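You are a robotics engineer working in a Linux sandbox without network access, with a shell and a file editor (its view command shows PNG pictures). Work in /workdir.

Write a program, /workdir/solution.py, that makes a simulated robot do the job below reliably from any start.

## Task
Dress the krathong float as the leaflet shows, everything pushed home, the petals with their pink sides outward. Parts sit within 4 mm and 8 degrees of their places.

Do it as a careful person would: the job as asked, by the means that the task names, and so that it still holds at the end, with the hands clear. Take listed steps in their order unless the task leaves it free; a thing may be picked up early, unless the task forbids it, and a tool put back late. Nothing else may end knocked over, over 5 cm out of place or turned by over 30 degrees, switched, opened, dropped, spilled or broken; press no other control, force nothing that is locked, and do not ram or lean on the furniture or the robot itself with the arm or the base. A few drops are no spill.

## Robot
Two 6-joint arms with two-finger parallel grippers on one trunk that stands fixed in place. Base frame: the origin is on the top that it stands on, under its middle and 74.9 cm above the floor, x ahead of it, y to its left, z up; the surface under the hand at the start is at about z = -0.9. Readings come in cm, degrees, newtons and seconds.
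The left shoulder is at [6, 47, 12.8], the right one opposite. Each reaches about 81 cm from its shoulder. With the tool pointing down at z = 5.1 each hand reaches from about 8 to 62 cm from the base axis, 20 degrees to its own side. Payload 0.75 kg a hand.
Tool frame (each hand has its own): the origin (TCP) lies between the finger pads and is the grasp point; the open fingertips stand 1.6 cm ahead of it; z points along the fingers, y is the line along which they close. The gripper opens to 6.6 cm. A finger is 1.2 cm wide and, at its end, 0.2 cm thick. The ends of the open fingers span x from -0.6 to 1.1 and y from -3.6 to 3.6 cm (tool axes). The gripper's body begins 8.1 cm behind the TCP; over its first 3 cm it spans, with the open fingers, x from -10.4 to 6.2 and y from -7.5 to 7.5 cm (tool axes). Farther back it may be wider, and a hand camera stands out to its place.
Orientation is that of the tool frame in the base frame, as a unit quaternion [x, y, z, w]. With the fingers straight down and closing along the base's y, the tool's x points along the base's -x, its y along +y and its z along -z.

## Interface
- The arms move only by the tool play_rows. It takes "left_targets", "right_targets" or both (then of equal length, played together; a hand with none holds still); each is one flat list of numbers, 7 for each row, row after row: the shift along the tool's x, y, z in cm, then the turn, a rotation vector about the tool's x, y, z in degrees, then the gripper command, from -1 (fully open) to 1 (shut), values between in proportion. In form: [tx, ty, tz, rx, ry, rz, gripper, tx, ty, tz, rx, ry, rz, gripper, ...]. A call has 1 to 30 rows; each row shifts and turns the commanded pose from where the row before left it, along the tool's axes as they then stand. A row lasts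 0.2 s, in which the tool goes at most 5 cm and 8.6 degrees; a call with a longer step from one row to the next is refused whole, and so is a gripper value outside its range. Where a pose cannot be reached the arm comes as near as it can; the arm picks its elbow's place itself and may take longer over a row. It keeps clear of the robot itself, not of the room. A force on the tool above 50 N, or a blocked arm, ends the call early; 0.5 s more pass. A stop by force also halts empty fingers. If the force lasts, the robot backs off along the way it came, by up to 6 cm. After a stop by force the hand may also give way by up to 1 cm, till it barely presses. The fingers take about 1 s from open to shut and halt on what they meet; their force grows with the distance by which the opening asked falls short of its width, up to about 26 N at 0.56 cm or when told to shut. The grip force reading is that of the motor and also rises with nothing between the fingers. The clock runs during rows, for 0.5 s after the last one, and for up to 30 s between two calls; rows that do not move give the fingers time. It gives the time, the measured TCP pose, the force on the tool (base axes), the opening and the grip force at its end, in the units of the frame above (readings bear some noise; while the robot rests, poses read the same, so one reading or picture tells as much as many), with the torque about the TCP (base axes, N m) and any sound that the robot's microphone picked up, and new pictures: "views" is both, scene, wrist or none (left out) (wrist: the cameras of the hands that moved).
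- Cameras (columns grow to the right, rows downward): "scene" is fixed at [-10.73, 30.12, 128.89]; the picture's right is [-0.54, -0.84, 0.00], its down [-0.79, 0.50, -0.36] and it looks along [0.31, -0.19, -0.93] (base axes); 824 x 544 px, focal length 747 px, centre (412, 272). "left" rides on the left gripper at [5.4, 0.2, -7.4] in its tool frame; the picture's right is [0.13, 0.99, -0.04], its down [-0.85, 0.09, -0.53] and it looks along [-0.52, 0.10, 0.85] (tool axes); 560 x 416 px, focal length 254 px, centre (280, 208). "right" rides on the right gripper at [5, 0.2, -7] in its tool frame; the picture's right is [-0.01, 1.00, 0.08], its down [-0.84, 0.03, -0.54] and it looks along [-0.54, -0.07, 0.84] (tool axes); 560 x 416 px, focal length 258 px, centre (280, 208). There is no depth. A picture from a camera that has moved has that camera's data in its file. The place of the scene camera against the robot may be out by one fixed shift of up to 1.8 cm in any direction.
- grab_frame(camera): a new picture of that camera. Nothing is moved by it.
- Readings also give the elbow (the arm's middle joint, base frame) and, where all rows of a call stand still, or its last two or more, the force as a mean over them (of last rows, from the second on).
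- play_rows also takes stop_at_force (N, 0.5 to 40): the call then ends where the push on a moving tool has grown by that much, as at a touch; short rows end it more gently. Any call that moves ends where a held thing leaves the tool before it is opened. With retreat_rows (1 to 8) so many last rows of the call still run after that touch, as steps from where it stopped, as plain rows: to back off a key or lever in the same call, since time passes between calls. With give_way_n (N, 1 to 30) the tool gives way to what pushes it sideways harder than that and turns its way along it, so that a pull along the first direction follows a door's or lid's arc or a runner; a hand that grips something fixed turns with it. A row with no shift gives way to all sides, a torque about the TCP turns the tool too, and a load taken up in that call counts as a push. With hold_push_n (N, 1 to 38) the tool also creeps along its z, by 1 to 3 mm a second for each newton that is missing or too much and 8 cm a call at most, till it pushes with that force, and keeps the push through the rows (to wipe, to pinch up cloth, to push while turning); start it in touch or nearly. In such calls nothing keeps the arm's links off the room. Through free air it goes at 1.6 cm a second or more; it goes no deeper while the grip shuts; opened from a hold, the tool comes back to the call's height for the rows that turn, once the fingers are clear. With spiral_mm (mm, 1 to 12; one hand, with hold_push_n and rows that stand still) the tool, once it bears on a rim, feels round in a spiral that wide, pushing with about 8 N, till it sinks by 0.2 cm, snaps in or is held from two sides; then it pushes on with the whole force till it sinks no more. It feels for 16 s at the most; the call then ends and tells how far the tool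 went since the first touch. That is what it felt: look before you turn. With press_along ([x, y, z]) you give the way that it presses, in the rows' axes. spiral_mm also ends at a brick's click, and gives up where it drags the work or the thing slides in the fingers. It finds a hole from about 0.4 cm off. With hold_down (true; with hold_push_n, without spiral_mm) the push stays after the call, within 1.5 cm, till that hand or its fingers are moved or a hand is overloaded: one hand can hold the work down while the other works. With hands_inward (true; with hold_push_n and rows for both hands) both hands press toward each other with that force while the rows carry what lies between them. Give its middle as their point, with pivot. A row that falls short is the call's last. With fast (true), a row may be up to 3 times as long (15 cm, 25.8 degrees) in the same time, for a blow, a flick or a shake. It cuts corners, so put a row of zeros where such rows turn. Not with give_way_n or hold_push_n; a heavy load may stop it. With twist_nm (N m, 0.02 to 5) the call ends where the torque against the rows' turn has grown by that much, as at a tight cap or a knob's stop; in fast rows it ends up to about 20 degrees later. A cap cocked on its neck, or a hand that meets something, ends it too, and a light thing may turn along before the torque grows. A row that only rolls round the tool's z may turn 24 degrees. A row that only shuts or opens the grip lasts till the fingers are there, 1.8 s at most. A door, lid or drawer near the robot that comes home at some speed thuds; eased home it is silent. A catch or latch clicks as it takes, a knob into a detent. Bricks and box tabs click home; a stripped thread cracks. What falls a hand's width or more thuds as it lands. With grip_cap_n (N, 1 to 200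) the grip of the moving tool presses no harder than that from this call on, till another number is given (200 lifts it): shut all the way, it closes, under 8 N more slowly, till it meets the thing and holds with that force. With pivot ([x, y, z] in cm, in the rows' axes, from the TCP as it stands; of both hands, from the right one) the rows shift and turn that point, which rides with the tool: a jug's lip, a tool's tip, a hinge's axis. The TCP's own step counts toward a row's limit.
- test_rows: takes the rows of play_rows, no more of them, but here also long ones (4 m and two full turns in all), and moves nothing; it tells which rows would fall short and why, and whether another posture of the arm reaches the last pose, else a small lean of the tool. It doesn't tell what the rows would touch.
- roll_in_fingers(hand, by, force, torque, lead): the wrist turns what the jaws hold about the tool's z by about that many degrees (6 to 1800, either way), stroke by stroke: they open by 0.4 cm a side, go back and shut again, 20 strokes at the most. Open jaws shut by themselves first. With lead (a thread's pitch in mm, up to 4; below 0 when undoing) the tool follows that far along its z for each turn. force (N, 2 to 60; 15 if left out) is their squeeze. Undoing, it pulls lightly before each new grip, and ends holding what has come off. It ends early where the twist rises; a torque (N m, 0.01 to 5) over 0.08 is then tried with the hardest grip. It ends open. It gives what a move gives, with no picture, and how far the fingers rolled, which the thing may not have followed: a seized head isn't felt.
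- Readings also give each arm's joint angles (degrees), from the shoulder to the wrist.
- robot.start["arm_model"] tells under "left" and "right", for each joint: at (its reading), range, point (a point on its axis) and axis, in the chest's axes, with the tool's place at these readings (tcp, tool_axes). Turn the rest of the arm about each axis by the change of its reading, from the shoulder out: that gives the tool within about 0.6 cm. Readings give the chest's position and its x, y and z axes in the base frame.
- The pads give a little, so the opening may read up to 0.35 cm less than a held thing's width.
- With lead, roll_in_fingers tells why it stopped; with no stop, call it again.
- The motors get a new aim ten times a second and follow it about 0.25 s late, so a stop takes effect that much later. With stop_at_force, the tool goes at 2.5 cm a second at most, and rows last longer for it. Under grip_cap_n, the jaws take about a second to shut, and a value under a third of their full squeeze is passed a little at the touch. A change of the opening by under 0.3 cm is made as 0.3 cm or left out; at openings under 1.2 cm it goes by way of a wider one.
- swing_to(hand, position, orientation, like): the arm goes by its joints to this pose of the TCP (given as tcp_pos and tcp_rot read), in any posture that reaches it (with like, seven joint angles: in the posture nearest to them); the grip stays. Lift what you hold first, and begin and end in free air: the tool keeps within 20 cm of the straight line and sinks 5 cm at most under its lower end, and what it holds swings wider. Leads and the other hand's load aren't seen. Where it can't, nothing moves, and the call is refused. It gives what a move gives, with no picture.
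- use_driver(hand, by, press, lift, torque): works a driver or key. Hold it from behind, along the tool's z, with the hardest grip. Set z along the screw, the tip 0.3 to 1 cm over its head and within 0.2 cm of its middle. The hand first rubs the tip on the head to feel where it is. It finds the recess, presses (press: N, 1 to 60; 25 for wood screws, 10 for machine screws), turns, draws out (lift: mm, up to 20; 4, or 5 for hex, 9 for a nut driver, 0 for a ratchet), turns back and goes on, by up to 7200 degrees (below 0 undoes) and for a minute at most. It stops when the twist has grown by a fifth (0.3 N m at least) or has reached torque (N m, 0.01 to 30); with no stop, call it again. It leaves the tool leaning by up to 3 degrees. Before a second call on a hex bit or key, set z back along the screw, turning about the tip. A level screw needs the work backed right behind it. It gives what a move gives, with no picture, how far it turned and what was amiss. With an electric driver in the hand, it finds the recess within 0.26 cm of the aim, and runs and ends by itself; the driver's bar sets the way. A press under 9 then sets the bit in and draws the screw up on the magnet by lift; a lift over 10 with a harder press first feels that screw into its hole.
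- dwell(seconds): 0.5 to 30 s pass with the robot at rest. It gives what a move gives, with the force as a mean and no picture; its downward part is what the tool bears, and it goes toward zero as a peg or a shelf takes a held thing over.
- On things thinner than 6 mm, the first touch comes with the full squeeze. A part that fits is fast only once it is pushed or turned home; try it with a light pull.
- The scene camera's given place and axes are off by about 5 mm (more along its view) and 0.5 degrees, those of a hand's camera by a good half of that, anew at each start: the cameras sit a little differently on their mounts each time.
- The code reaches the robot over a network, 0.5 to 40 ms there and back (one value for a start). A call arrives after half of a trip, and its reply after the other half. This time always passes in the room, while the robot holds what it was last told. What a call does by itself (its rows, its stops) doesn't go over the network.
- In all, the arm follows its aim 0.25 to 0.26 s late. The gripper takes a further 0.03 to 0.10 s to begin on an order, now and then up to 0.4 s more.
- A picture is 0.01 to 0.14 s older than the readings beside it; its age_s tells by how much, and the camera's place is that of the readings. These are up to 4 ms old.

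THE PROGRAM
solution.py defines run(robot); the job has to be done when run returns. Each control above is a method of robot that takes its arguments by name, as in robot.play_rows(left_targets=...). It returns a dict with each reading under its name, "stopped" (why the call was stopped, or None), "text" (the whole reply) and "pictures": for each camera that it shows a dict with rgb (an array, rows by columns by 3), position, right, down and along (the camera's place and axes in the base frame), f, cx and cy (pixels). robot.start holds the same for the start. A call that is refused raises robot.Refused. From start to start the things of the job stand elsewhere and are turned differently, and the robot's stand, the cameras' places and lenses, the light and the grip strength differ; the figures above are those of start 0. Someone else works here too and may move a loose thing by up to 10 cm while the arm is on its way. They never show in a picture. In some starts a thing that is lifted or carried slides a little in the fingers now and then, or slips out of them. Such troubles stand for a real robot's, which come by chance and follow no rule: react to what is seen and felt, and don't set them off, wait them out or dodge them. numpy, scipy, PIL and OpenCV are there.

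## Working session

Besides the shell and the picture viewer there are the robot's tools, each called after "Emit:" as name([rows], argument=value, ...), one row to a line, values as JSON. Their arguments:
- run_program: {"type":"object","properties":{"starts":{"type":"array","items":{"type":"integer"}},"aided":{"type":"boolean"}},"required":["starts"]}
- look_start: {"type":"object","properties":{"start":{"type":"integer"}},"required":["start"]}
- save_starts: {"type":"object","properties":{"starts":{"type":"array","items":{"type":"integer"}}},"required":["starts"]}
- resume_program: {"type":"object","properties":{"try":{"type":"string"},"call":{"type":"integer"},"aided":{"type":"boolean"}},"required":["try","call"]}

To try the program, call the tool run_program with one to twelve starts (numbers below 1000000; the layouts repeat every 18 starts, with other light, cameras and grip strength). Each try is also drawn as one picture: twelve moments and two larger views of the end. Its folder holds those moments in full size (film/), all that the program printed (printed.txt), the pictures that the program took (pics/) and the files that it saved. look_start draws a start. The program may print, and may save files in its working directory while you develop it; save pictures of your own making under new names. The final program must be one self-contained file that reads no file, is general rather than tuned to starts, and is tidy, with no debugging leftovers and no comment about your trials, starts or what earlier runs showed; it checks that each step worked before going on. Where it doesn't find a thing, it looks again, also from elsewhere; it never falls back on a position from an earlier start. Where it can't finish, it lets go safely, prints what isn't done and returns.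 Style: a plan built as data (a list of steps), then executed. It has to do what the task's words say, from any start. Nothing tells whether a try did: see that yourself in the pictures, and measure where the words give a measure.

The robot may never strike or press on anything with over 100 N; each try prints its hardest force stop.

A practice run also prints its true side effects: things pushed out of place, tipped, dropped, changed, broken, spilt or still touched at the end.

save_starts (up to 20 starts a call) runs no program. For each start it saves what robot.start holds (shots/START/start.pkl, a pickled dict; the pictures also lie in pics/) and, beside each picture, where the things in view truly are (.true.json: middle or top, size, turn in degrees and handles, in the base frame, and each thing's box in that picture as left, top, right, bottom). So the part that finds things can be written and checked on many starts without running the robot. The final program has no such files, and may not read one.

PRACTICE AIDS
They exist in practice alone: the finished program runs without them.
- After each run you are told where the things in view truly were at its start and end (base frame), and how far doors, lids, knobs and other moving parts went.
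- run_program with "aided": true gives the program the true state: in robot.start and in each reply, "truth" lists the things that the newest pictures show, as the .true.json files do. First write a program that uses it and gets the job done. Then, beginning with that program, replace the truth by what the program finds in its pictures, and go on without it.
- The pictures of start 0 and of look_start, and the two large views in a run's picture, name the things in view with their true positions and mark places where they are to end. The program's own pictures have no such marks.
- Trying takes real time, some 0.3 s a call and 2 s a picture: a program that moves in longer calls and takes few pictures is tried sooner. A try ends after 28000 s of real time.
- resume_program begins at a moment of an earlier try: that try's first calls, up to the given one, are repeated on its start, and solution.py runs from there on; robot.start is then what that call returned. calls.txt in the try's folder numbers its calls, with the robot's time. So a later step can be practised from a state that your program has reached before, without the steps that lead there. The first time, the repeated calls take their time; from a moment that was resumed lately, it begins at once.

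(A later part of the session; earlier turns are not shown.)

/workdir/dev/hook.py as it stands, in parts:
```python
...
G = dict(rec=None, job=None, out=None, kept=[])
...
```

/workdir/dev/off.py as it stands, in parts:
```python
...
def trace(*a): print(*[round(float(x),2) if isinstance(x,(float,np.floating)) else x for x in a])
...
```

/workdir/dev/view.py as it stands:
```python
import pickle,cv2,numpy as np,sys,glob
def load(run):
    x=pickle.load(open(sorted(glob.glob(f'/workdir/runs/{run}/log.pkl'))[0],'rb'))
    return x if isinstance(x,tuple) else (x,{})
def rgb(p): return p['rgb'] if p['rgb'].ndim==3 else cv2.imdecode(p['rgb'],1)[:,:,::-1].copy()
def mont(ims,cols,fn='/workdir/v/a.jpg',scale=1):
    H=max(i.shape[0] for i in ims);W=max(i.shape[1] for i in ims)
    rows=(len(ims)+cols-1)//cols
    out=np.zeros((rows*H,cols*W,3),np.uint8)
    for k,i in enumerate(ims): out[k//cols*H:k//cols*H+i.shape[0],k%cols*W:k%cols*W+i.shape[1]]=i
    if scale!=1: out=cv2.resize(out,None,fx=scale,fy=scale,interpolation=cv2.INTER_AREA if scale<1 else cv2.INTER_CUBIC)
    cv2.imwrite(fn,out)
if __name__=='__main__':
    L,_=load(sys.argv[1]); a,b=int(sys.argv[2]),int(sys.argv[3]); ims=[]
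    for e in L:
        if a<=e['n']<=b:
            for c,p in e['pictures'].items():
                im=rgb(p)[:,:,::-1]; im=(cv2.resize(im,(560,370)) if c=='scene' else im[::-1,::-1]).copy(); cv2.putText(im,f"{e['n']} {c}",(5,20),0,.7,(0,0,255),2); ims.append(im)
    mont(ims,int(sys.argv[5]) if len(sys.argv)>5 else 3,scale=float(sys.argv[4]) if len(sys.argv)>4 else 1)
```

```bash
cd /workdir && cat src/50_find.py src/55_plan.py; cat dev/sum.sh; cat dev/off.py; ls runs
```

```text
# ---------------------------------------------------------------- finding things

SIGHT = 60.0  # how far off a hand's camera still makes out a part
GRAIN = 0.25  # how finely the bench is searched


def mean_match(matches, least=9):
    """The views' mean outline match; 0 where too little of the outline shows."""
    shown = [match.mean() for match in matches if len(match) >= least]
    return float(np.mean(shown)) if shown else 0.0


def grid(z):
    """Places all over the bench on one level, GRAIN apart: rows along y, columns along x."""
    return np.stack(np.meshgrid(np.arange(2, 68, GRAIN), np.arange(-58, 58, GRAIN), z), -1)[:, :, 0]


def find_racks(shots, room):
    """The wooden racks as solids, by the side on which they stand."""
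    places, blinds = grid(room.rack_top), room.screens()
    sums, counts = np.zeros((2, *places.shape[:2]))
    for shot in shots:
        seen = np.linalg.norm(places - shot.eye, axis=-1) < SIGHT
        seen[seen] = shot.sees(places[seen], blinds)
        if seen.sum() * GRAIN ** 2 > 1200:
            r, g, b = cv2.split(np.log(shot.sample(None, shot.project(places))))
            warmth = 2 * r - g - b
            sums += seen * (warmth > np.percentile(warmth[seen], 45) + 0.4)
            counts += seen
    wood = cv2.morphologyEx((sums > 0.4 * counts + 0.5).astype(np.uint8), cv2.MORPH_OPEN, disc(5))
    racks = {}
    for outline in sorted(cv2.findContours(wood, cv2.RETR_EXTERNAL, cv2.CHAIN_APPROX_SIMPLE)[0], key=cv2.contourArea):
        if cv2.contourArea(outline) * GRAIN ** 2 > 150:
            corners = cv2.boxPoints(cv2.minAreaRect(outline)) * GRAIN + places[0, 0, :2]
            rack = Solid([(x, y, z) for x, y in corners for z in (room.table, room.rack_top)])
            racks[side_of(rack.middle)] = rack
            trace("rack", rack.middle, np.array(cv2.minAreaRect(outline)[1]) * GRAIN / room.scale, cv2.contourArea(outline) * GRAIN ** 2)  #D
    return racks


def colour_bumps(shot, piece):
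    """For each pixel, from 0 to 1, how much a patch of this piece's colour and width stands out there."""
    width = np.ptp(piece.corners[:, 1])
    pixels = np.mgrid[:shot.rgb.shape[0], :shot.rgb.shape[1]][::-1].transpose(1, 2, 0)
    size = int(width * shot.f / 18 + 7) | 1
    nearness = cv2.GaussianBlur(shot.sample(piece.tint, pixels) + 10, (0, 0), 0.5 + 0.4 * min(width, 3))
    ground = np.maximum(cv2.morphologyEx(nearness, cv2.MORPH_OPEN, np.ones((size, size))), np.median(nearness) - 0.1)
    bumps = cv2.dilate(np.maximum(nearness - ground, 0), disc(3))
    return bumps / (bumps + 0.4)


def colour_votes(shots, kind, places, blinds):
    """How much the kind's colour stands out above each place of a grid, in the views that show it."""
    sums, counts = np.zeros((2, len(kind.core), *places.shape[:2]))
    for shot in shots:
        bumps = colour_bumps(shot, kind.solids[0])
        near = np.linalg.norm(places - shot.eye, axis=-1) < SIGHT
        for i, height in enumerate(kind.core):
            points, seen = places + UP * height, near.copy()
            seen[near] = shot.sees(points[near], blinds)
            vote = cv2.remap(bumps, shot.project(points).astype(np.float32), None, cv2.INTER_LINEAR)
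            sums[i] += seen * np.log(vote + 0.05)
            counts[i] += seen
    return np.mean(np.exp((sums - 0.3) / (counts + 0.2)) * (counts > 1), axis=0)


def standing_parts(shots, room, racks, kind, known):
    """As many parts of a kind as the float lacks, as far as they are seen to stand in a rack."""
    places, blinds = grid(room.rack_top - room.depth), room.screens()
    votes = cv2.GaussianBlur(colour_votes(shots, kind, places, blinds), (0, 0), 0.3 + 0.6 * np.ptp(kind.skin[:, 1]))
    spread = np.array([0.5, 0.5, 0.1, 0.005, 0.005, 1e-4 if kind.round else 0.25])
    wanted, found = room.lacks(kind), {}

    def free(points):
        feet = [(0, 0, -99)] + [part.pose[:3, 3] for part in [*known, *found]]
        on_rack = [distances([(rack, np.eye(4)) for rack in racks], points + aside) < 0 for aside in ring(1.5, 6)]
        return np.all(on_rack, axis=0) & (cdist(points, feet).min(1) > 5.5)

    votes *= free(places.reshape(-1, 3)).reshape(votes.shape)
    for _ in range(4 * wanted + 6):
        vote, place = votes.max(), places[np.unravel_index(votes.argmax(), votes.shape)]
        if vote < 0.2 or sum(score > 0.66 for score in found.values()) >= wanted:
            break
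        votes[np.linalg.norm(places - place, axis=-1) < 2.5] = 0
        views = [(shot, np.eye(4)) for shot in shots if np.linalg.norm(place - shot.eye) < SIGHT]
        fits = [fit_pose(views, kind.solids, flat_pose(*place, yaw * DEG), spread, floor=room.rack_top - 0.1,
                         blinds=blinds) for yaw in range(0, 1 if kind.round else 360, 45)]
        T, matches = max(fits, key=lambda fit: mean_match(fit[1]))
        trace("stand", kind.name, T[:3, 3], yaw_of(T) / DEG, vote, mean_match(matches), [len(m) for m in matches])  #D
        score = mean_match(matches) + 0.5 * min(vote, 0.5)
        if score > 0.55 and sum(len(match) > 12 for match in matches) > 1 and free(T[None, :3, 3])[0]:
            found[Part(kind, flat_pose(*T[:2, 3], place[2], yaw_of(T)))] = score
            votes[np.linalg.norm(places - T[:3, 3], axis=-1) < 5.5] = 0
    return sorted(found, key=found.get, reverse=True)[:wanted]


def float_in_place(shot, room, blinds):
    """Whether a picture shows the outline of the float and its dressing where they are expected."""
    spread = np.array([0.15, 0.15, 0.05, 1e-6, 1e-6, 0.01])
    top, matches = fit_pose([(shot, np.eye(4))], room.dressed(), room.top, spread, blinds=blinds)
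    return mean_match(matches) > 0.3 and gap(top, room.top)[0] < 0.8


def seated_parts(shots, room):
    """The parts that are seen to sit in the float; where too little of a hole's part shows, it stays as it was."""
    known, found = room.seated(), []
    for hole, name in enumerate(HOLE_KINDS):
        part = known.get(hole) or Part(room.kinds[name], room.seat(hole), hole)
        spread = np.array([0.12, 0.12, 0.12, 0.03, 0.03, 1e-4 if part.kind.round else 0.04])
        T, matches = fit_pose([(shot, np.eye(4)) for shot in shots], part.kind.solids, part.pose, spread,
                              floor=room.floor(part), blinds=room.blinds(but=part))
        match = mean_match(matches)
        trace("seated", name, hole, hole in known, (T - part.pose)[:3, 3], gap(T, part.pose)[1] / DEG, match)  #D
        if match > 0.42 or (hole in known and not 0 < abs(match) < 0.28):
            found.append(part)
    return found


def locate_float(shots, room):
    """The float's pose after it may have been moved: its place by its outline, its turn by its empty holes."""
    steps = np.arange(-14, 14, 0.35)
    poses = np.array([pose((x, y, 0)) @ room.top for x in steps for y in steps])
    outlines = [Outline(shot, [room.float], room.top, spacing=6) for shot in shots]
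    top = poses[np.argmax(sum(outline.match(poses, 4.0).sum(1) for outline in outlines if outline.count))]
    top, matches = fit_pose([(shot, np.eye(4)) for shot in shots], [room.float], top,
                            np.array([0.7, 0.7, 1e-4, 1e-6, 1e-6, 1e-6]), runs=2)
    if mean_match(matches) < 0.25:
        raise Trouble("the float is not to be seen")
    turns, empty = np.arange(-180, 180) * DEG, np.setdiff1d(range(len(HOLES)), list(room.seated()))
    holes = top[:3, 3] @ [1, 1j, 0] + np.exp(1j * (yaw_of(top) + turns[:, None])) * (HOLES[empty] @ [1, 1j, 0]) * room.scale
    scores = -0.5 * np.abs(turns)
    for shot in shots:
        _, places, may_be = spots_on_level(shot, top[2, 3])
        scores += (np.exp(-np.abs(holes[:, None] - places[:, None]) ** 2 / 0.15) * may_be[:, empty]).sum((1, 2))
    trace("locate", top[:3, 3], turns[scores.argmax()] / DEG, scores.max(), mean_match(matches))  #D
    return top @ flat_pose(0, 0, 0, turns[scores.argmax()])


def find_leaflet(shots, room):
    """The leaflet's board as a solid, from print that shows in several pictures; None where there is too little."""
    sift, matcher, points = cv2.SIFT_create(), cv2.BFMatcher(), []
    marks = [sift.detectAndCompute(cv2.cvtColor(shot.rgb, cv2.COLOR_RGB2GRAY), None) for shot in shots]
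    for (a, (a_at, a_look)), (b, (b_at, b_look)) in itertools.combinations(zip(shots, marks), 2):
        if min(len(a_at), len(b_at)) < 2 or np.linalg.norm(a.eye - b.eye) < 5:
            continue
        for best, second in matcher.knnMatch(a_look, b_look, k=2):
            if best.distance < 0.75 * second.distance:
                u, v = unit(a.rays(a_at[best.queryIdx].pt)), unit(b.rays(b_at[best.trainIdx].pt))
                s, t = np.linalg.lstsq(np.c_[u, -v], b.eye - a.eye, rcond=None)[0]
                if 8 < s < 70 and u @ v < 0.99 and np.linalg.norm(a.eye + s * u - b.eye - t * v) < 0.3:
                    points.append(a.eye + s * u)
    points = np.array([p for p in points if p[2] > room.top[2, 3] + 1]).reshape(-1, 3)
    if len(points) < 30:
        return None
    a, b, c = np.random.default_rng(0).choice(points, (3, 600))
    normals = unit(np.cross(b - a, c - a) + 1e-9)
    on_plane = np.abs(points @ normals.T - np.sum(a * normals, axis=1)) < 0.4
    points = points[on_plane[:, (on_plane.sum(0) * (np.abs(normals[:, 2]) < 0.75)).argmax()]]
    points = points[(cdist(points, points) < 4).sum(1) > 3]
    if len(points) < 30:
        return None
    middle = points.mean(0)
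    front = np.linalg.svd(points - middle, full_matrices=False)[2][2]
    front *= np.sign(front[2])
    along = unit(np.cross(UP, front))
    rise = np.cross(front, along)
    reach = (points - middle) @ along
    board = [middle + along * y + rise * (z - middle[2]) / rise[2]
             for y in (min(reach.min() - 2.5, reach.max() - 39), max(reach.max() + 2.5, reach.min() + 39))
             for z in (room.table, max(room.table + 28, points[:, 2].max() + 3))]
    trace("leaflet", len(points), front, reach.min(), reach.max(), np.array(board).ravel())  #D
    return Solid(np.vstack([board, [(x, y, room.table) for x, y, _ in board] - front * [2, 2, 0]]))

# ---------------------------------------------------------------- planning

HOVER, BACK = 2.5, 7.0  # how far over a hole a part waits, and how far behind a grip the hand looks at it


@dataclass
class Step:
    action: str  # a method of Job
    args: tuple = ()


@dataclass(eq=False)
class Grasp:
    """One way for a hand to hold a part where it stands, or is to stand."""
    arm: Arm
    part: Part
    tool: np.ndarray  # in the part's frame
    drawback: float
    rooms: dict  # the room that other parts leave the hand
    hiders: set  # the parts that hide its foot from the hand's camera

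    def cost(self, present):
        room = min((room for part, room in self.rooms.items() if part in present), default=np.inf)
        return self.drawback + tightness(room) + 1.5 * bool(self.hiders & present)


class Planner:
    """Works out which hand takes which part to which hole, how, and in what order."""

    def __init__(self, room, arms, failures=()):
        self.room, self.arms, self.failures = room, arms, failures
        self.held = {Part(arm.kind, arm.tool @ arm.hold): arm for arm in arms if arm.kind}
        self.places = room.parts + [Part(room.kinds[name], room.seat(hole), hole)
                                    for hole, name in enumerate(HOLE_KINDS) if hole not in room.seated()]
        self.points = np.vstack([place.skin for place in self.places])
        self.firsts = np.cumsum([0] + [len(place.kind.skin) for place in self.places[:-1]])
        self.grasps = lru_cache(None)(self.grasps)

    def plan(self):
        steps, present = [], frozenset([*self.room.parts, *self.held])
        for name in ORDER:
            present, moves = self.stage(self.room.kinds[name], present)
            for take, put in moves:
                steps += [] if take.part in self.held else [Step("pick", (take,))]
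                steps += [Step("gauge", (put.arm,)), Step("insert", (put,)), Step("release", (put,))]
        return steps

    def stage(self, kind, present):
        """The easiest moves that fill a kind's holes; a part may rest in one hole on its way to the other hand."""
        seats = frozenset(place for place in self.places if place.kind is kind and place.hole is not None)
        queue, seen, count = [(0.0, 0, present, [])], set(), itertools.count(1)
        while queue:
            cost, _, present, moves = heapq.heappop(queue)
            if seats <= present:
                trace("stage", kind.name, cost, [(t.arm.hand[0], t.part.hole, p.part.hole, round(p.tool[2, 3], 1), round(np.arccos(-p.tool[2, 2]) / DEG)) for t, p in moves])  #D
                return present, moves
            if seats & present in seen:
                continue
            seen.add(seats & present)
            sources = [place for place in [*self.held, *self.places] if place in present and place.kind is kind]
            for source in sources[:1] if sources and sources[0] in self.held else sources:
                rest = present - {source}
                takes = self.cheapest(source, rest)
                for seat in sorted(seats - present, key=lambda place: place.hole):
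                    puts = self.cheapest(seat, rest)
                    pairs = [(takes[key][0] + put_cost, takes[key][1], put)
                             for key, (put_cost, put) in puts.items() if key in takes]
                    if pairs:
                        more, take, put = min(pairs, key=lambda pair: pair[0])
                        heapq.heappush(queue, (cost + more + 1, next(count), rest | {seat}, moves + [(take, put)]))
        raise Trouble("there is no way to set every %s" % kind.name)

    def cheapest(self, place, present):
        """For each hand and grip, the cost of the best grasp at a place, and that grasp."""
        best = {}
        for key, grasp in self.grasps(place):
            cost = grasp.cost(present)
            if cost < best.get(key, (np.inf,))[0]:
                best[key] = cost, grasp
        return best

    def grasps(self, place):
        if place in self.held:
            arm = self.held[place]
            return [((arm, "as held"), Grasp(arm, place, inv(arm.hold), 0.0, {}, set()))]
        found = []
        for arm in self.arms:
            grips = dict(enumerate(place.kind.grips))
            if arm.kind is place.kind:
                grips["as held"] = inv(arm.hold), 0.0
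            for key, (grip, drawback) in grips.items():
                facing = arm.chain.heading(place.pose[:3, 3]) - yaw_of(place.pose @ grip) + np.pi
                for spin in facing + np.arange(-100, 101, 20) * DEG if place.kind.round else [0.0]:
                    grasp = self.grasp(arm, place, flat_pose(0, 0, 0, spin) @ grip, drawback)
                    found += [((arm, key), grasp)] if grasp else []
        return found

    def grasp(self, arm, place, tool, drawback):
        """A grasp with the room that it has on the way in and out, or None where it can't be made."""
        kind, chain, T = place.kind, arm.chain, place.pose @ tool
        stops = [(backed(T, way), kind.opening) for way in (0, 1.5, 3, 5, BACK)]
        stops += [(raised(T, way), kind.thickness) for way in (2, 4.5, 7.5)]
        q = chain.inverse(T)
        if q is None or any(chain.inverse(stops[i][0]) is None for i in (4, 7)):
            return None
        room = min(room_to_walls(*stop, self.room.walls()) for stop in stops)
        if room < 0.3:
            return None
        rooms = np.minimum.reduceat(np.min([room_to_points(*stop, self.points) for stop in stops], axis=0), self.firsts)
        foot = apply(place.pose, ring(0.3, 4) + UP * self.room.depth)
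        camera = raised(T, self.room.depth + HOVER) @ arm.lens
        eye, (_, down, ahead) = camera[:3, 3], apply(inv(camera), foot.mean(0))
        drawback += 1.5 * (place.hole is not None and abs(down) / ahead > arm.field - 0.09)
        drawback += sum(np.less(gap(T, failure), (1.0, 0.3)).all() for failure in self.failures)
        hiders = {other for other in self.places if other is not place and gap(other.pose, place.pose)[0] < 13
                  and any(solid.hit(apply(inv(other.pose), eye), apply(inv(other.pose), foot)).min() < 1
                          for solid in other.kind.solids[:2])}
        return Grasp(arm, place, tool, drawback + strain(chain, q) + tightness(room),
                     {other: room for other, room in zip(self.places, rooms) if other is not place and room < 2.5},
                     hiders)
for d in $(ls -d /workdir/runs/$1_start* | sort -V); do t=$d/trace.txt; echo "== $(basename $d) sunk $(grep -c SUNK $t) miss $(grep MISS $t | awk '{printf "%s%s ", substr($4,1,1),$5}') $(tail -1 $t)"; grep -E "TROUBLE|LOST|NOT HOME|STOP|CRASH|NOTE|no view" $t | cut -c1-170 | head -${2:-8}; done
import sys,glob,time; sys.path.insert(0,'/workdir/dev')
from view import *
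for _f in sorted(glob.glob('/workdir/src/*.py')): exec(compile(open(_f).read(),_f,'exec'))
np.set_printoptions(suppress=True, precision=2, linewidth=200)
def trace(*a): print(*[round(float(x),2) if isinstance(x,(float,np.floating)) else x for x in a])
G={}
def keep(*a,**k): pass
class Fake:
    def __init__(s,start): s.start=start
def dec(e):
    e=dict(e); e['pictures']={c:dict(p,rgb=rgb(p)) for c,p in e['pictures'].items()}; return e
class Log:
    def __init__(s,run):
        s.L,s.ex=load(run); s.arms={h:Arm(Fake(dec(s.L[0])),h) for h in HANDS}
        for h in HANDS:
            e=s.ex['errors'][h]
            if len(e)==13: x=np.zeros(49); x[:42:7]=e[:6]; x[42:]=e[6:]; e=x
            s.arms[h].assume(e); s.arms[h].partner=s.arms[OTHER[h]]
    def arm(s,n,h): a=s.arms[h]; a.note(s.L[n]); return a
    def shot(s,n,h=None):
        h=h or [c for c in s.L[n]['pictures'] if c!='scene'][0]; s.arm(n,OTHER[h]); return Shot(s.arm(n,h),dec(s.L[n])['pictures'][h])
def draw(sh,solids,T,size=360,pad=14,floor=-99,txt='',blinds=()):
    px=sh.project(apply(T,np.vstack([s.corners for s in solids]))); px=np.clip(px,0,[559,415]); c=(px.max(0)+px.min(0))/2; r=int((px.max(0)-px.min(0)).max()/2+pad); c=c.round()
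    im=cv2.getRectSubPix(sh.rgb,(2*r+1,2*r+1),tuple(map(float,c))); k=size/(2*r+1); im=cv2.resize(im,(size,size),interpolation=cv2.INTER_CUBIC)
    im=(255*(im/max(im.max(),1))**.75).astype(np.uint8)[:,:,::-1].copy()
    o=Outline(sh,solids,T,floor,blinds)
    if o.count:
        for p in (sh.project(apply(T,o.points))-c+r+.5)*k-.5: cv2.circle(im,tuple((p*16).astype(int).tolist()),16,(0,0,255) if solids[0].tint=='green' else (255,255,0),-1,cv2.LINE_AA,4)
    im=im[::-1,::-1].copy(); cv2.putText(im,txt,(3,14),0,.45,(255,255,255),1); return im
def rebuild(lg,n):
    """the room and arms as they were at call n"""
    L=lg.L; st=[e for e in L[:n+1] if 'state' in e][-1]['state']; room=Room(st['top'],st['s'])
    ns=[e['n'] for e in L if e.get('state',{}).get('step')=='survey'][:8]; shots=[lg.shot(m) for m in ns]
    first=[lg.shot(e['n']) for e in L if e.get('state',{}).get('step')=='learn_arms']
    if 'fixtures' in st: room.fixtures={k:Solid(c) for k,c in st['fixtures'].items()}
    else: room.fixtures['ahead']=find_leaflet(shots[:4]+first,room); room.fixtures.update(find_racks(shots,room))
    room.parts=[Part(room.kinds[k],P,h) for k,P,h in st['parts']]
    for h in HANDS:
        a=lg.arm(n,h); k,a.hold=st['holds'][h]; a.kind=k and room.kinds[k]
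    return room,list(lg.arms.values())
002_start1
004_start0
005_start0
005_start14
006_start0
007_start0
008_start0
009_start0
009_start14
010_start0
011_start0
011_start1
011_start2
011_start3
011_start4
011_start5
011_start6
012_start108
012_start115
012_start116
012_start117
012_start118
012_start119
012_start121
012_start123
013_start0
013_start1
013_start2
013_start3
013_start5
013_start6
014_start0
014_start1
014_start2
014_start3
014_start5
014_start6
015_start1
015_start10
015_start11
015_start12
015_start2
015_start3
015_start4
015_start5
015_start6
015_start7
015_start8
015_start9
016_start180
016_start181
016_start183
016_start184
016_start187
016_start188
016_start189
016_start193
016_start194
016_start195
016_start196
016_start197
F_start0_
F_start10_
F_start11_
F_start12_
F_start13_
F_start14_
F_start15_
F_start16_
F_start17_
F_start1_
F_start2_
F_start3_
F_start4_
F_start5_
F_start6_
F_start7_
F_start8_
F_start9_
```

```bash
cd /workdir && bash dev/sum.sh 016 4; cat dev/hook.py; grep -n "SUNK incense" runs/016_start195/trace.txt
```

```text
== 016_start180 sunk 20 miss i15  1078 1580 END 2865.16 69.13
== 016_start181 sunk 19 miss i15 i15 i15  1088 1618 END 2562.43 72.3
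== 016_start183 sunk 20 miss p4 p4 p4 p5 p5 p5 p4 p4 p4 p4 p4 p4 p5 p5 p5 p1 p1 p1 p1 p1 p1 p1 p1 p2 p3 i14 i14 i14  1715 2303 END 3966.62 98.25
1265 1679 TROUBLE the petal won't go home
== 016_start184 sunk 19 miss p7 p7 p6  1134 1685 END 2965.17 69.15
== 016_start187 sunk 19 miss p5 i15  1077 1588 END 2873.34 65.42
== 016_start188 sunk 19 miss p2 p5 i15  1055 1613 END 2690.56 64.76
== 016_start189 sunk 19 miss c0  1211 1844 END 3032.63 80.27
28 62 no view right -30 30 0 21
1003 1507 TROUBLE the fingers missed the incense
== 016_start193 sunk 20 miss p3 i14 i14 i14 i14 i14 i14 i14 i14 i15 i15 i15 i15 i15 i15 i15 i15 i16 i16 i16 i16  1573 2269 END 4226.77 113.63
658 1114 TROUBLE the left hand can't reach its goal
1164 1754 TROUBLE the incense won't go home
1390 2026 TROUBLE the incense won't go home
== 016_start194 sunk 19 miss i14  1060 1604 END 2925.01 68.89
== 016_start195 sunk 21 miss p4 p4 p4 i14 i14 i16  1383 2092 END 4009.37 107.41
400 685 TROUBLE the float is not where it was
994 1534 TROUBLE the float is not where it was
1199 1808 TROUBLE the incense did not stay in its hole
== 016_start196 sunk 20 miss m10 p1  1111 1646 END 2804.28 70.47
== 016_start197 sunk 18 miss p8 i15 i15  1036 1551 END 2722.05 66.11


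import pickle, traceback, time as _time
np.set_printoptions(suppress=True, precision=2, linewidth=250, legacy='1.25')
G = dict(rec=None, job=None, out=None, kept=[])
class Rec:
    def __init__(s, robot):
        s.r = robot; s.start = robot.start; s.Refused = robot.Refused; s.log = []; s.n = 0; s.keep('start', {}, robot.start)
    def keep(s, name, kw, r):
        d = {k: v for k, v in r.items() if k != 'pictures'}; d['call'] = name; d['kw'] = kw; d['n'] = s.n
        d['pictures'] = {c: {k: (cv2.imencode('.png', np.asarray(v)[:, :, ::-1])[1] if k == 'rgb' else v) for k, v in p.items()} for c, p in r.get('pictures', {}).items()}
        for c, p in r.get('pictures', {}).items(): G[c] = s.n
        if d['pictures'] and G['job'] and G['job'].room:
            j = G['job']; d['state'] = dict(top=j.room.top, s=j.room.scale, errors={a.hand: a.errors for a in j.arms}, holds={a.hand: (a.kind and a.kind.name, a.hold) for a in j.arms}, parts=[(p.kind.name, p.pose, p.hole) for p in j.room.parts], fixtures={k: f.corners for k, f in j.room.fixtures.items()}, step=G.get('step'))
        s.log.append(d); s.last = r
    def __getattr__(s, name):
        def f(**kw):
            r = getattr(s.r, name)(**kw); s.n += 1; s.keep(name, kw, r)
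            if r.get('stopped'): trace('STOP', r['stopped'])
            for l in r['text'].split('\n'):
                if l and not l.startswith(('time:','left_','right_','chest ','right joints','left joints','taken','every row','hardest press','stops so far')): trace('NOTE', l[:200])
            return r
        return f
def trace(*a):
    if a[0] == 'STEP': G['step'] = a[1]
    print(G['rec'].n, int(G['rec'].last['time']), *[round(float(x), 2) if isinstance(x, (float, np.floating)) else x for x in a], file=G['out'], flush=True)
def keep(tag, shots, solids, T, floor=-99):
    G['kept'].append((tag, [(G[s.arm.hand], s.arm.hand) for s in shots], solids[0].tint, T, floor))
def expose(job): G['job'] = job
def run(robot):
    G.update(rec=None, job=None, kept=[]); G['rec'] = robot = Rec(robot); G['out'] = open('trace.txt', 'w'); t0 = _time.time()
    try: main(robot)
    except Exception: trace('CRASH', traceback.format_exc()); print(traceback.format_exc()[-300:])
    finally:
        trace('END', _time.time() - t0, _time.process_time()); pickle.dump((robot.log, dict(errors={a.hand: a.errors for a in G['job'].arms}, kept=G['kept'])), open('log.pkl', 'wb'))
965:1196 1803 SUNK incense 14 2 1.82
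1041:1282 1965 SUNK incense 15 0 2.08
1108:1373 2068 SUNK incense 16 1 2.04
```

```bash
cd /workdir && cat dev/d5.py
```

```text
exec(open('/workdir/dev/off.py').read())
import re
num=lambda s:np.array(s.split(),float)
SH=[0, 0, 0.1, -0.1, 0, 0.2, -0.2, 0]
d='/workdir/runs/'+sys.argv[1]
lg=Log(sys.argv[1]); C=[]; reg=None; g=''; pk=''
for l in open(d+'/trace.txt'):
    w=l.split(); B=re.findall(r'\[([^\]]*)\]',l)
    if len(w)<3: continue
    if w[2]=='hover': C=[]; reg=[]; n0=int(w[0]); hv=num(B[0]); pk=''; rv=np.zeros(3)
    elif w[2]=='gauge': g='G%s %s'%(num(B[0]),num(B[3]))
    elif w[2]=='peek': pk='peek'
    elif w[2]=='register' and not C: reg=num(B[0]).astype(int).tolist(); rv=num(B[1])[:3]
    elif w[2]=='creep': C.append((float(w[3]),num(B[0])))
    elif w[2] in('SUNK','MISS') and w[3]==sys.argv[2]:
        h=list(lg.L[n0]['pictures'])[0]; T=lg.arm(n0,h).tool; ex=unit(T[:3,0]*[1,1,0]); ey=np.cross(ex,UP)
        i=next(i for i,c in enumerate(C) if c[0]==-.35 and all(x[0] in(-.35,-.5) for x in C[i:-1])); P=np.array([c[1] for c in C[i-1:-1]]); z=max(.1,P[:,2].min()+.05)
        k=np.argmax(P[:,2]<=z); p=P[k] if k==0 else P[k]+(P[k-1]-P[k])*(z-P[k,2])/(P[k-1,2]-P[k,2])
        print(n0,h[0],w[2],w[4],'x %.2f y %.2f'%(p@ex+SH[int(w[5])],p@ey),'d',w[6],'hov',hv,len(reg),int(w[4]) in reg,rv.round(1),pk,g); g=''
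```

```bash
cd /workdir; sed -n 925,1045p runs/016_start195/trace.txt | cut -c1-170
```

```text
1147 1754 creep -0.35 [-0.06 -0.03 -0.06] [-3.8 -5.3  0.5] 0.34
1148 1754 creep -0.35 [-0.05 -0.03 -0.07] [ 0.7 -0.4  5.4] 0.34
1149 1755 creep -0.35 [ 0.15  0.17 -0.07] [1.  2.7 8.2] 0.34
1150 1756 creep 0.59 [-0.07 -0.05 -0.  ] [-5.3 -5.6  2.3] 0.34
1150 1756 MISS incense 14 0 0.07
1151 1756 creep 0.65 [-0.3  -0.32 -0.03] [-6.8 -9.2 -2.9] 0.34
1152 1757 creep 0.65 [-0.07 -0.16  0.5 ] [-5.8 -9.2 -3.2] 0.34
1153 1758 creep 0.65 [ 0.04 -0.06  1.19] [-7.3 -8.8 -2.8] 0.34
1158 1766 gauge incense [ 4.82  0.01 10.43] [-0.06  0.01  0.03] [ 0.4  -0.17  0.82] [0.56 0.71] 0.34 1
1163 1776 hover [-0.    0.04 -0.01] [0.51 0.71] 0.34
1164 1777 creep -0.62 [0.05 0.14 1.81] [2.1 3.  4.1] 0.34
1165 1777 creep -0.49 [-0.06  0.02  1.26] [2.7 3.2 3.8] 0.34
1166 1778 creep -0.46 [-0.01  0.06  0.98] [2.1 1.4 3.9] 0.34
1167 1779 creep -0.63 [-0.02  0.05  0.7 ] [0.4 1.4 3.7] 0.34
1168 1780 creep -0.35 [-0.    0.06  0.31] [1.3 1.3 6. ] 0.34
1169 1780 creep -0.35 [-0.02 -0.06 -0.06] [2.  2.4 5.3] 0.34
1170 1781 creep -0.35 [ 0.16  0.15 -0.09] [1.7 4.1 8.6] 0.34
1171 1782 creep -0.35 [ 0.34  0.36 -0.14] [ 6.   8.2 13.7] 0.34
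1172 1782 creep 0.53 [-0.12 -0.11 -0.03] [-1.1 -0.4  8.3] 0.34
1172 1782 MISS incense 14 1 0.14
1173 1783 creep 0.65 [-0.33 -0.4  -0.04] [-2.7 -3.1  2. ] 0.34
1174 1784 creep 0.65 [-0.32 -0.37  0.52] [-6.8 -8.  -2.9] 0.34
1175 1785 creep 0.65 [-0.09 -0.11  1.26] [ -7.7 -10.   -3.8] 0.34
1180 1791 hover [-0.07  0.04 -0.1 ] [0.52 0.7 ] 0.34
1181 1792 creep -0.62 [0.02 0.03 1.66] [2.6 4.4 3.2] 0.34
1182 1793 creep -0.44 [0.04 0.07 1.35] [2.1 3.6 3.3] 0.34
1183 1794 creep -0.5 [-0.03  0.01  0.83] [1.6 3.6 4.1] 0.34
1184 1794 creep -0.48 [ 0.07 -0.01  0.62] [-1.8 -1.4  1.5] 0.34
1185 1795 creep -0.27 [ 0.03 -0.02  0.54] [1.  1.3 4.6] 0.34
1186 1796 creep -0.19 [ 0.01 -0.05  0.29] [1.2 0.7 3. ] 0.34
1187 1796 creep -0.35 [ 0.06 -0.07 -0.04] [1.7 0.3 4.2] 0.34
1188 1797 creep -0.35 [ 0.14  0.07 -0.16] [1.8 1.7 7.6] 0.34
1189 1798 creep -0.35 [ 0.39  0.34 -0.21] [ 7.3  7.7 14.6] 0.34
1190 1799 creep -0.35 [ 0.05  0.04 -0.84] [3.1 3.1 8.5] 0.34
1191 1800 creep -0.5 [ 0.06  0.02 -0.95] [ 6.5  6.  13. ] 0.34
1192 1800 creep -0.5 [ 0.   -0.   -1.37] [ 5.9  5.1 12.1] 0.37
1193 1801 creep -0.5 [-0.01 -0.01 -1.42] [ 1.3 -0.3 12.2] 0.34
1194 1802 creep -0.5 [ 0.16  0.18 -1.48] [ 2.7  2.1 14.3] 0.34
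1195 1802 creep -0.5 [ 0.03  0.06 -1.82] [ 1.5  1.2 14. ] 0.37
1196 1803 creep 1.37 [-0.45 -0.55 -0.15] [-5.7 -8.1  2.5] 0.34
1196 1803 SUNK incense 14 2 1.82
1196 1803 STEP release
1199 1808 register [15] [-1.36 -0.36 -0.03 -0.   -0.    0.04] 0.01
1199 1808 part incense 14 [-0.04  0.05 -0.17] [1.58 2.43 0.  ] [0.21]
1199 1808 TROUBLE the incense did not stay in its hole
1199 1808 STEP wake
1201 1809 STEP inspect_float
1207 1824 locate [39.55 -4.89  2.95] 0.0 0.0 0.42
1207 1824 seated candle 0 True [-0.04  0.06  0.2 ] 1.12 0.47
1207 1824 seated petal 1 True [ 0.08 -0.02  0.01] 2.09 0.63
1207 1824 seated petal 2 True [0.03 0.03 0.17] 1.71 0.69
1207 1824 seated petal 3 True [0.02 0.02 0.1 ] 2.02 0.7
1207 1824 seated petal 4 True [-0.05  0.18 -0.09] 3.56 0.61
1207 1824 seated petal 5 True [-0.08  0.07  0.17] 0.65 0.57
1207 1824 seated petal 6 True [-0.09 -0.    0.14] 1.35 0.52
1207 1824 seated petal 7 True [-0.   -0.22  0.41] 3.03 0.48
1207 1824 seated petal 8 True [-0.15  0.05  0.14] 1.31 0.51
1207 1824 seated marigold 9 True [ 0.02 -0.04  0.17] 1.01 0.57
1207 1824 seated marigold 10 True [-0.05 -0.03  0.18] 1.39 0.55
1207 1824 seated marigold 11 True [-0.   -0.01  0.05] 0.29 0.58
1207 1824 seated marigold 12 True [ 0.   -0.04  0.1 ] 1.08 0.56
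1207 1824 seated marigold 13 True [-0.02 -0.    0.08] 0.9 0.56
1207 1824 seated incense 14 True [ 0.05 -0.1   0.02] 8.74 0.29
1207 1824 seated incense 15 False [0.25 0.03 0.06] 6.45 0.23
1207 1824 seated incense 16 False [-0.15  0.12 -0.11] 2.71 0.23
1207 1824 STEP survey
1227 1886 rack [28.59 23.81  0.43] [29.72 24.12] 580.75
1227 1886 rack [ 37.15 -33.08   0.43] [29.99 24.81] 600.78
1227 1886 stand incense [ 46.64 -24.3   -0.21] -0.01 0.45 0.59 [0, 0, 70, 76, 74, 72]
1227 1886 stand incense [ 47.49 -31.7   -0.35] -0.01 0.41 0.61 [0, 74, 77, 71, 66]
1227 1886 STEP choose_stations
1227 1886 stage marigold 0.0 []
1227 1886 stage petal 0.0 []
1227 1886 stage candle 0.0 []
1227 1886 stage incense 6.15 [('r', None, 15, 11.5, 25), ('r', None, 16, 11.5, 25)]
1227 1886 STEP pick
1231 1907 part incense None [ 0.16  0.15 -0.  ] [-1.19 -0.31  0.  ] [0.77]
1233 1910 creep -0.33 [-0.03 -0.11  0.35] [-7.7 -3.6  0.5] 2.24
1234 1911 creep -0.35 [0.1  0.1  0.05] [-6.1 -3.2  0.4] 2.24
1235 1911 creep 0 [0.14 0.12 0.05] [-3.8 -2.1  1.1] 2.24
1236 1913 grip 0.31
1237 1914 creep 0.65 [-0.14 -0.02  0.14] [-4.7 -1.6 -3.1] 0.34
1238 1915 creep 0.65 [-0.2  -0.03  0.43] [-3.1 -1.8 -4.8] 0.34
1239 1915 creep 0.65 [-0.16 -0.01  0.87] [-3.7 -1.5 -4.6] 0.34
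1240 1916 creep 0.65 [-0.13 -0.07  1.11] [ 0.   0.5 -4.6] 0.34
1241 1917 creep 0.65 [-0.09 -0.08  1.44] [ 2.9  0.4 -3.2] 0.34
1242 1917 creep 0.65 [ 0.04 -0.    2.14] [ 0.7  0.9 -6.2] 0.34
1243 1918 creep 0.65 [-0.02  0.06  2.81] [ 1.4 -1.2 -6.5] 0.34
1243 1918 STEP gauge
1249 1934 gauge incense [ 5.13  0.01 10.5 ] [0.23 0.02 0.08] [0.16 1.81 0.27] [0.61 0.7 ] 0.34 1
1249 1934 STEP insert
1254 1943 hover [ 0.01 -0.03 -0.01] [0.51 0.71] 0.34
1255 1944 creep -0.64 [0.12 0.05 2.02] [2.1 3.4 4.3] 0.34
1256 1944 creep -0.56 [0.02 0.15 1.65] [0.3 1.4 4.9] 0.34
1257 1945 creep -0.65 [-0.12  0.06  0.99] [0.3 1.4 4.3] 0.34
1258 1946 creep -0.64 [-0.04  0.11  0.31] [0.6 1.2 3.7] 0.34
1261 1949 creep -0.5 [0.16 0.08 1.97] [ 8.3 10.9  2.1] 0.34
1262 1950 creep -0.54 [0.06 0.01 1.45] [ 7.2 11.7  2.3] 0.34
1263 1950 creep -0.55 [-0.03  0.02  1.17] [ 6.1 10.6  1.6] 0.34
1264 1951 creep -0.41 [-0.04  0.13  0.98] [6.5 9.2 1.8] 0.34
1265 1952 creep -0.63 [-0.11  0.06  0.61] [5.4 8.3 2.9] 0.34
1266 1953 creep -0.26 [-0.1   0.13  0.46] [4.2 7.7 2.9] 0.34
1269 1956 creep -0.6 [ 0.02 -0.09  1.99] [2.3 2.6 4.2] 0.34
1270 1957 creep -0.55 [ 0.06 -0.04  1.63] [1.3 0.8 3.3] 0.34
1271 1957 creep -0.64 [0.06 0.04 1.08] [1.2 1.5 4.3] 0.34
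1272 1958 creep -0.36 [-0.03 -0.04  0.58] [0.7 1.6 4. ] 0.34
1273 1959 creep -0.23 [-0.03 -0.02  0.51] [1.5 0.5 4.4] 0.34
1274 1959 creep -0.16 [-0.   -0.03  0.32] [1.9 1.3 3.8] 0.34
1275 1960 creep -0.35 [ 0.04  0.01 -0.02] [1.1 1.  4.2] 0.34
1276 1961 creep -0.35 [-0.04 -0.02 -0.49] [-1.6 -2.4  0.8] 0.34
1277 1961 creep -0.35 [-0.06 -0.02 -0.73] [1.8 1.9 3.5] 0.34
1278 1962 creep -0.5 [ 0.02  0.01 -1.21] [0.1 0.6 4.4] 0.34
1279 1963 creep -0.5 [ 0.02  0.04 -1.61] [1.8 1.5 3.5] 0.34
1280 1964 creep -0.5 [ 0.09  0.09 -2.03] [2.3 3.3 8. ] 0.34
1281 1964 creep -0.5 [ 0.36  0.32 -2.08] [ 4.6  8.  12.1] 0.34
1282 1965 creep 0.51 [0.01 0.02 0.01] [ 4.6  6.1 10. ] 0.34
1282 1965 SUNK incense 15 0 2.08
1282 1965 STEP release
1285 1970 part incense 15 [ 0.06 -0.01  0.24] [-0.87  0.82 -0.  ] [0.59]
1285 1970 STEP pick
1289 1977 part incense None [-0.   0.1 -0. ] [-0.82 -0.34  0.  ] [0.76]
```

```bash
cd /workdir && cat > dev/g1.py <<'EOF'
import sys,glob,re,numpy as np
np.set_printoptions(suppress=True, precision=2, linewidth=200)
num=lambda s:np.array(s.split(),float)
rows=[]
for run in sys.argv[1].split(','):
  for d in sorted(glob.glob('/workdir/runs/%s_start*'%run)):
    C=[]
    for l in open(d+'/trace.txt'):
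        w=l.split(); B=re.findall(r'\[([^\]]*)\]',l)
        if len(w)<3: continue
        if w[2]=='hover': C=[]
        elif w[2]=='creep': C.append((float(w[3]),num(B[0]),num(B[1])))
        elif w[2] in('SUNK','MISS'):
            try: i=next(i for i,c in enumerate(C) if c[0]==-.35 and all(x[0] in(-.35,-.5) for x in C[i:-1]))
            except StopIteration: continue
            z=-np.array([c[1][2] for c in C[i-1:-1]]); F=np.array([c[2][2] for c in C[i-1:-1]])
            g=0;G=[0]
            for a,b in zip(z,z[1:]):
                g=max(0,g+(0.3 if a<.6 else .45)-(b-a)); G.append(g)
            rows.append((d.split('/')[-1],w[0],w[2],w[3],w[4],z,np.array(G),F))
for k in ('marigold','petal','candle','incense'):
    R=[r for r in rows if r[3]==k and r[2]=='SUNK']
    m=np.array([max([g for z,g in zip(r[5],r[6]) if z<r[5][-1]-.35]+[0]) for r in R])
    print(k,len(R),'mid give pct',np.percentile(m,[50,90,97,100]),'depth',np.percentile([r[5][-1] for r in R],[0,3,50,97,100]))
    for r,x in zip(R,m):
        if x>.42: print('  ',r[0],r[1],r[4],r[5],r[6],r[7].round(0))
    R=[r for r in rows if r[3]==k and r[2]=='MISS' and r[5][-1]>.35]
    for r in R: print(' M',r[0],r[1],r[4],r[5],r[6],r[7].round(0))
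EOF
python dev/g1.py 015,016
```

```text
marigold 105 mid give pct [0.03 0.13 0.21 0.25] depth [1.79 1.82 1.95 2.12 2.36]
petal 212 mid give pct [0.08 0.3  0.46 1.44] depth [1.62 1.71 1.88 1.98 2.03]
   015_start4 565 8 [-0.29  0.11  0.34  0.58  0.85  0.77  1.13  1.46  1.55  1.74] [0.   0.   0.07 0.13 0.16 0.69 0.78 0.9  1.26 1.52] [ 1.  2.  2.  2. -3.  2.  3. -1.  3.  1.]
   015_start5 605 6 [-0.37 -0.26  0.09  0.69  0.73  1.14  1.73  1.9 ] [0.   0.19 0.14 0.   0.41 0.45 0.31 0.59] [5. 4. 4. 4. 6. 4. 5. 8.]
   015_start6 687 1 [-0.04 -0.08  0.32  0.47  0.7   1.2   1.7   1.96] [0.   0.34 0.24 0.39 0.46 0.41 0.36 0.55] [3. 4. 4. 4. 5. 5. 3. 8.]
   016_start184 634 7 [-0.49 -0.4  -0.17  0.37  0.61  0.61  0.79  1.06  1.75] [0.   0.21 0.28 0.04 0.1  0.55 0.82 1.   0.76] [-0.  3.  3.  2.  0.  2.  4.  4.  1.]
   016_start188 828 4 [-0.35 -0.08  0.18  0.57  0.74  0.83  0.89  0.92  1.72] [0.   0.03 0.07 0.   0.13 0.49 0.88 1.3  0.95] [ 4.  4.  5.  4.  9. 11. 16. 20. 18.]
   016_start193 579 8 [-0.46 -0.17  0.01  0.02  0.43  0.69  0.98  1.61  1.75] [0.   0.01 0.13 0.42 0.31 0.35 0.51 0.33 0.64] [ 2. -2.  2.  2.  3.  2.  3.  2. -1.]
   016_start197 422 8 [-0.38 -0.17 -0.02  0.23  0.62  0.7   0.83  1.09  1.42  1.62] [0.   0.09 0.24 0.29 0.2  0.57 0.89 1.08 1.2  1.45] [2. 2. 3. 2. 2. 2. 3. 4. 4. 5.]
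   016_start197 471 7 [-0.35 -0.24  0.06  0.11  0.6   0.78  0.91  0.99  1.21  1.67] [0.   0.19 0.19 0.44 0.25 0.52 0.84 1.21 1.44 1.43] [1. 1. 1. 2. 2. 2. 2. 2. 5. 3.]
 M 016_start183 707 4 [-0.29  0.02  0.04  0.51  1.12  1.55  2.1   2.4   2.89] [0.   0.   0.28 0.11 0.   0.02 0.   0.15 0.11] [4. 4. 6. 3. 3. 4. 4. 5. 5.]
 M 016_start183 1121 1 [-0.37 -0.11 -0.12  0.09  0.51  0.55] [0.   0.04 0.35 0.44 0.32 0.58] [3. 6. 5. 6. 8. 6.]
 M 016_start195 942 4 [-0.25  0.11  0.16  0.86  1.15  1.88  2.53  2.75] [0.   0.   0.25 0.   0.16 0.   0.   0.23] [4. 5. 6. 3. 4. 0. 1. 5.]
 M 016_start195 974 4 [-0.31  0.11  0.16  0.75  0.86  1.72  2.3   2.82] [0.   0.   0.25 0.   0.34 0.   0.   0.  ] [5. 4. 7. 8. 9. 4. 4. 4.]
 M 016_start195 1037 4 [-0.39 -0.    0.09  0.61  1.24  1.73  2.25  2.68] [0.   0.   0.21 0.   0.   0.   0.   0.02] [4. 4. 7. 3. 4. 4. 5. 5.]
candle 19 mid give pct [0.07 0.33 0.53 0.62] depth [1.54 1.63 1.87 1.99 2.01]
   016_start189 988 0 [-0.07  0.28  0.33  0.73  0.93  1.16  1.71] [0.   0.   0.25 0.15 0.4  0.62 0.52] [3. 4. 4. 3. 1. 4. 4.]
   016_start194 877 0 [-0.29  0.15  0.45  0.8   1.09  1.24  1.55  1.77] [0.   0.   0.   0.   0.16 0.46 0.6  0.83] [ 4.  4.  4.  4.  6.  8. 10. 11.]
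incense 57 mid give pct [0.32 0.77 0.95 1.16] depth [1.62 1.67 1.88 2.25 2.63]
   015_start1 1084 14 [-0.16  0.05  0.27  0.49  0.61  0.92  1.13  1.23  1.8 ] [0.   0.09 0.17 0.25 0.43 0.57 0.81 1.16 1.04] [2. 1. 2. 3. 3. 3. 2. 2. 3.]
   015_start1 1221 16 [-0.29 -0.03  0.32  0.52  0.51  0.86  1.09  1.69  1.87] [0.   0.04 0.   0.1  0.41 0.36 0.58 0.43 0.7 ] [ 2.  2.  2. -2.  2.  2.  3.  2.  6.]
   015_start10 1042 16 [-0.24 -0.1   0.12  0.52  0.69  0.79  1.07  1.38  1.83] [0.   0.16 0.24 0.14 0.27 0.62 0.79 0.93 0.93] [2. 2. 3. 2. 2. 2. 3. 0. 4.]
   015_start12 908 14 [-0.31 -0.16  0.39  0.6   0.89  1.25  1.38  1.82] [0.   0.15 0.   0.09 0.25 0.34 0.66 0.67] [ 4.  3.  4.  4. -2.  4.  4.  3.]
   015_start12 1050 16 [-0.23  0.23  0.29  0.66  0.84  1.33  1.69] [0.   0.   0.24 0.17 0.44 0.4  0.49] [4. 4. 4. 3. 5. 0. 4.]
   016_start180 965 15 [-0.41 -0.12  0.29  0.39  0.89  0.93  1.21  1.66  1.96] [0.   0.01 0.   0.2  0.   0.41 0.58 0.58 0.73] [ 2.  3.  2.  4.  2. -1.  2.  3.  9.]
   016_start181 922 14 [-0.28 -0.17  0.25  0.45  0.47  0.59  1.13  1.41  1.54  1.76] [0.   0.19 0.07 0.17 0.45 0.63 0.39 0.56 0.88 1.11] [2. 2. 3. 2. 1. 2. 3. 2. 2. 3.]
   016_start181 1020 15 [-0.21 -0.01  0.18  0.6   0.96  1.07  1.26  1.62] [0.   0.1  0.21 0.09 0.18 0.52 0.78 0.87] [2. 2. 3. 2. 3. 3. 4. 4.]
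   016_start184 1124 16 [-0.41 -0.41 -0.1   0.27  0.37  0.72  1.26  1.52  1.77] [0.   0.3  0.29 0.22 0.42 0.37 0.28 0.47 0.67] [ 2.  2.  2.  2.  2.  2.  3.  3. -0.]
   016_start187 929 14 [-0.2  -0.01  0.4   0.51  0.72  0.94  1.47  1.98  1.99] [0.   0.11 0.   0.19 0.28 0.51 0.43 0.37 0.81] [ 3.  4.  0.  3.  3.  3.  4.  5. 11.]
   016_start188 927 14 [-0.44 -0.45 -0.02  0.38  0.63  0.98  1.24  1.3   1.88] [0.   0.31 0.18 0.08 0.13 0.23 0.42 0.81 0.68] [ 1.  3.  3.  3.  3.  4.  1.  4. 10.]
   016_start193 1210 14 [-0.33 -0.12 -0.02  0.27  0.61  0.67  0.94  1.23  1.4   1.67] [0.   0.09 0.29 0.3  0.26 0.65 0.83 0.99 1.27 1.45] [3. 3. 3. 3. 4. 1. 4. 4. 4. 4.]
   016_start193 1429 15 [-0.31  0.12  0.54  0.58  0.63  0.95  1.28  1.72] [0.   0.   0.   0.26 0.51 0.64 0.76 0.77] [2. 3. 3. 1. 4. 4. 4. 4.]
   016_start195 1196 14 [-0.29  0.04  0.16  0.21  0.84  0.95  1.37  1.42  1.48  1.82] [0.   0.   0.18 0.43 0.1  0.44 0.47 0.87 1.26 1.37] [ 3.  4.  8. 15.  8. 13. 12. 12. 14. 14.]
   016_start196 1056 14 [-0.36 -0.04  0.36  0.36  0.62  0.94  1.49  1.74] [0.   0.   0.   0.3  0.34 0.47 0.37 0.57] [ 3.  3.  2. -1.  4.  4.  3.  4.]
   016_start197 931 15 [-0.39 -0.13  0.23  0.57  0.7   0.83  1.28  1.8   1.84] [0.   0.04 0.   0.   0.17 0.49 0.49 0.42 0.83] [ 3.  3.  2.  2. -1.  3.  3.  4.  6.]
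   016_start197 974 14 [-0.09 -0.02  0.1   0.23  0.74  0.95  1.41  1.86] [0.   0.23 0.41 0.58 0.37 0.61 0.6  0.6 ] [3. 4. 2. 4. 4. 3. 2. 5.]
   016_start197 1026 16 [-0.49 -0.32 -0.08  0.16  0.46  0.59  0.72  1.06  1.52  1.85] [0.   0.13 0.19 0.25 0.25 0.42 0.59 0.7  0.69 0.81] [3. 3. 3. 3. 4. 1. 3. 4. 4. 2.]
 M 015_start12 881 14 [-0.24  0.23  0.39  0.4   0.4 ] [0.   0.   0.14 0.43 0.73] [2. 3. 4. 2. 4.]
 M 015_start12 955 15 [-0.3  -0.26  0.17  0.47  0.54  0.54] [0.   0.26 0.13 0.13 0.36 0.66] [ 4.  2.  3.  4. -2.  4.]
 M 016_start194 924 14 [-0.49 -0.2   0.02  0.45  0.87  1.2   1.75  1.95  2.38  2.66] [0.   0.01 0.09 0.   0.   0.12 0.02 0.27 0.29 0.46] [ 4.  4. 10. 10. 10. 10.  9. 10.  9. 10.]
```

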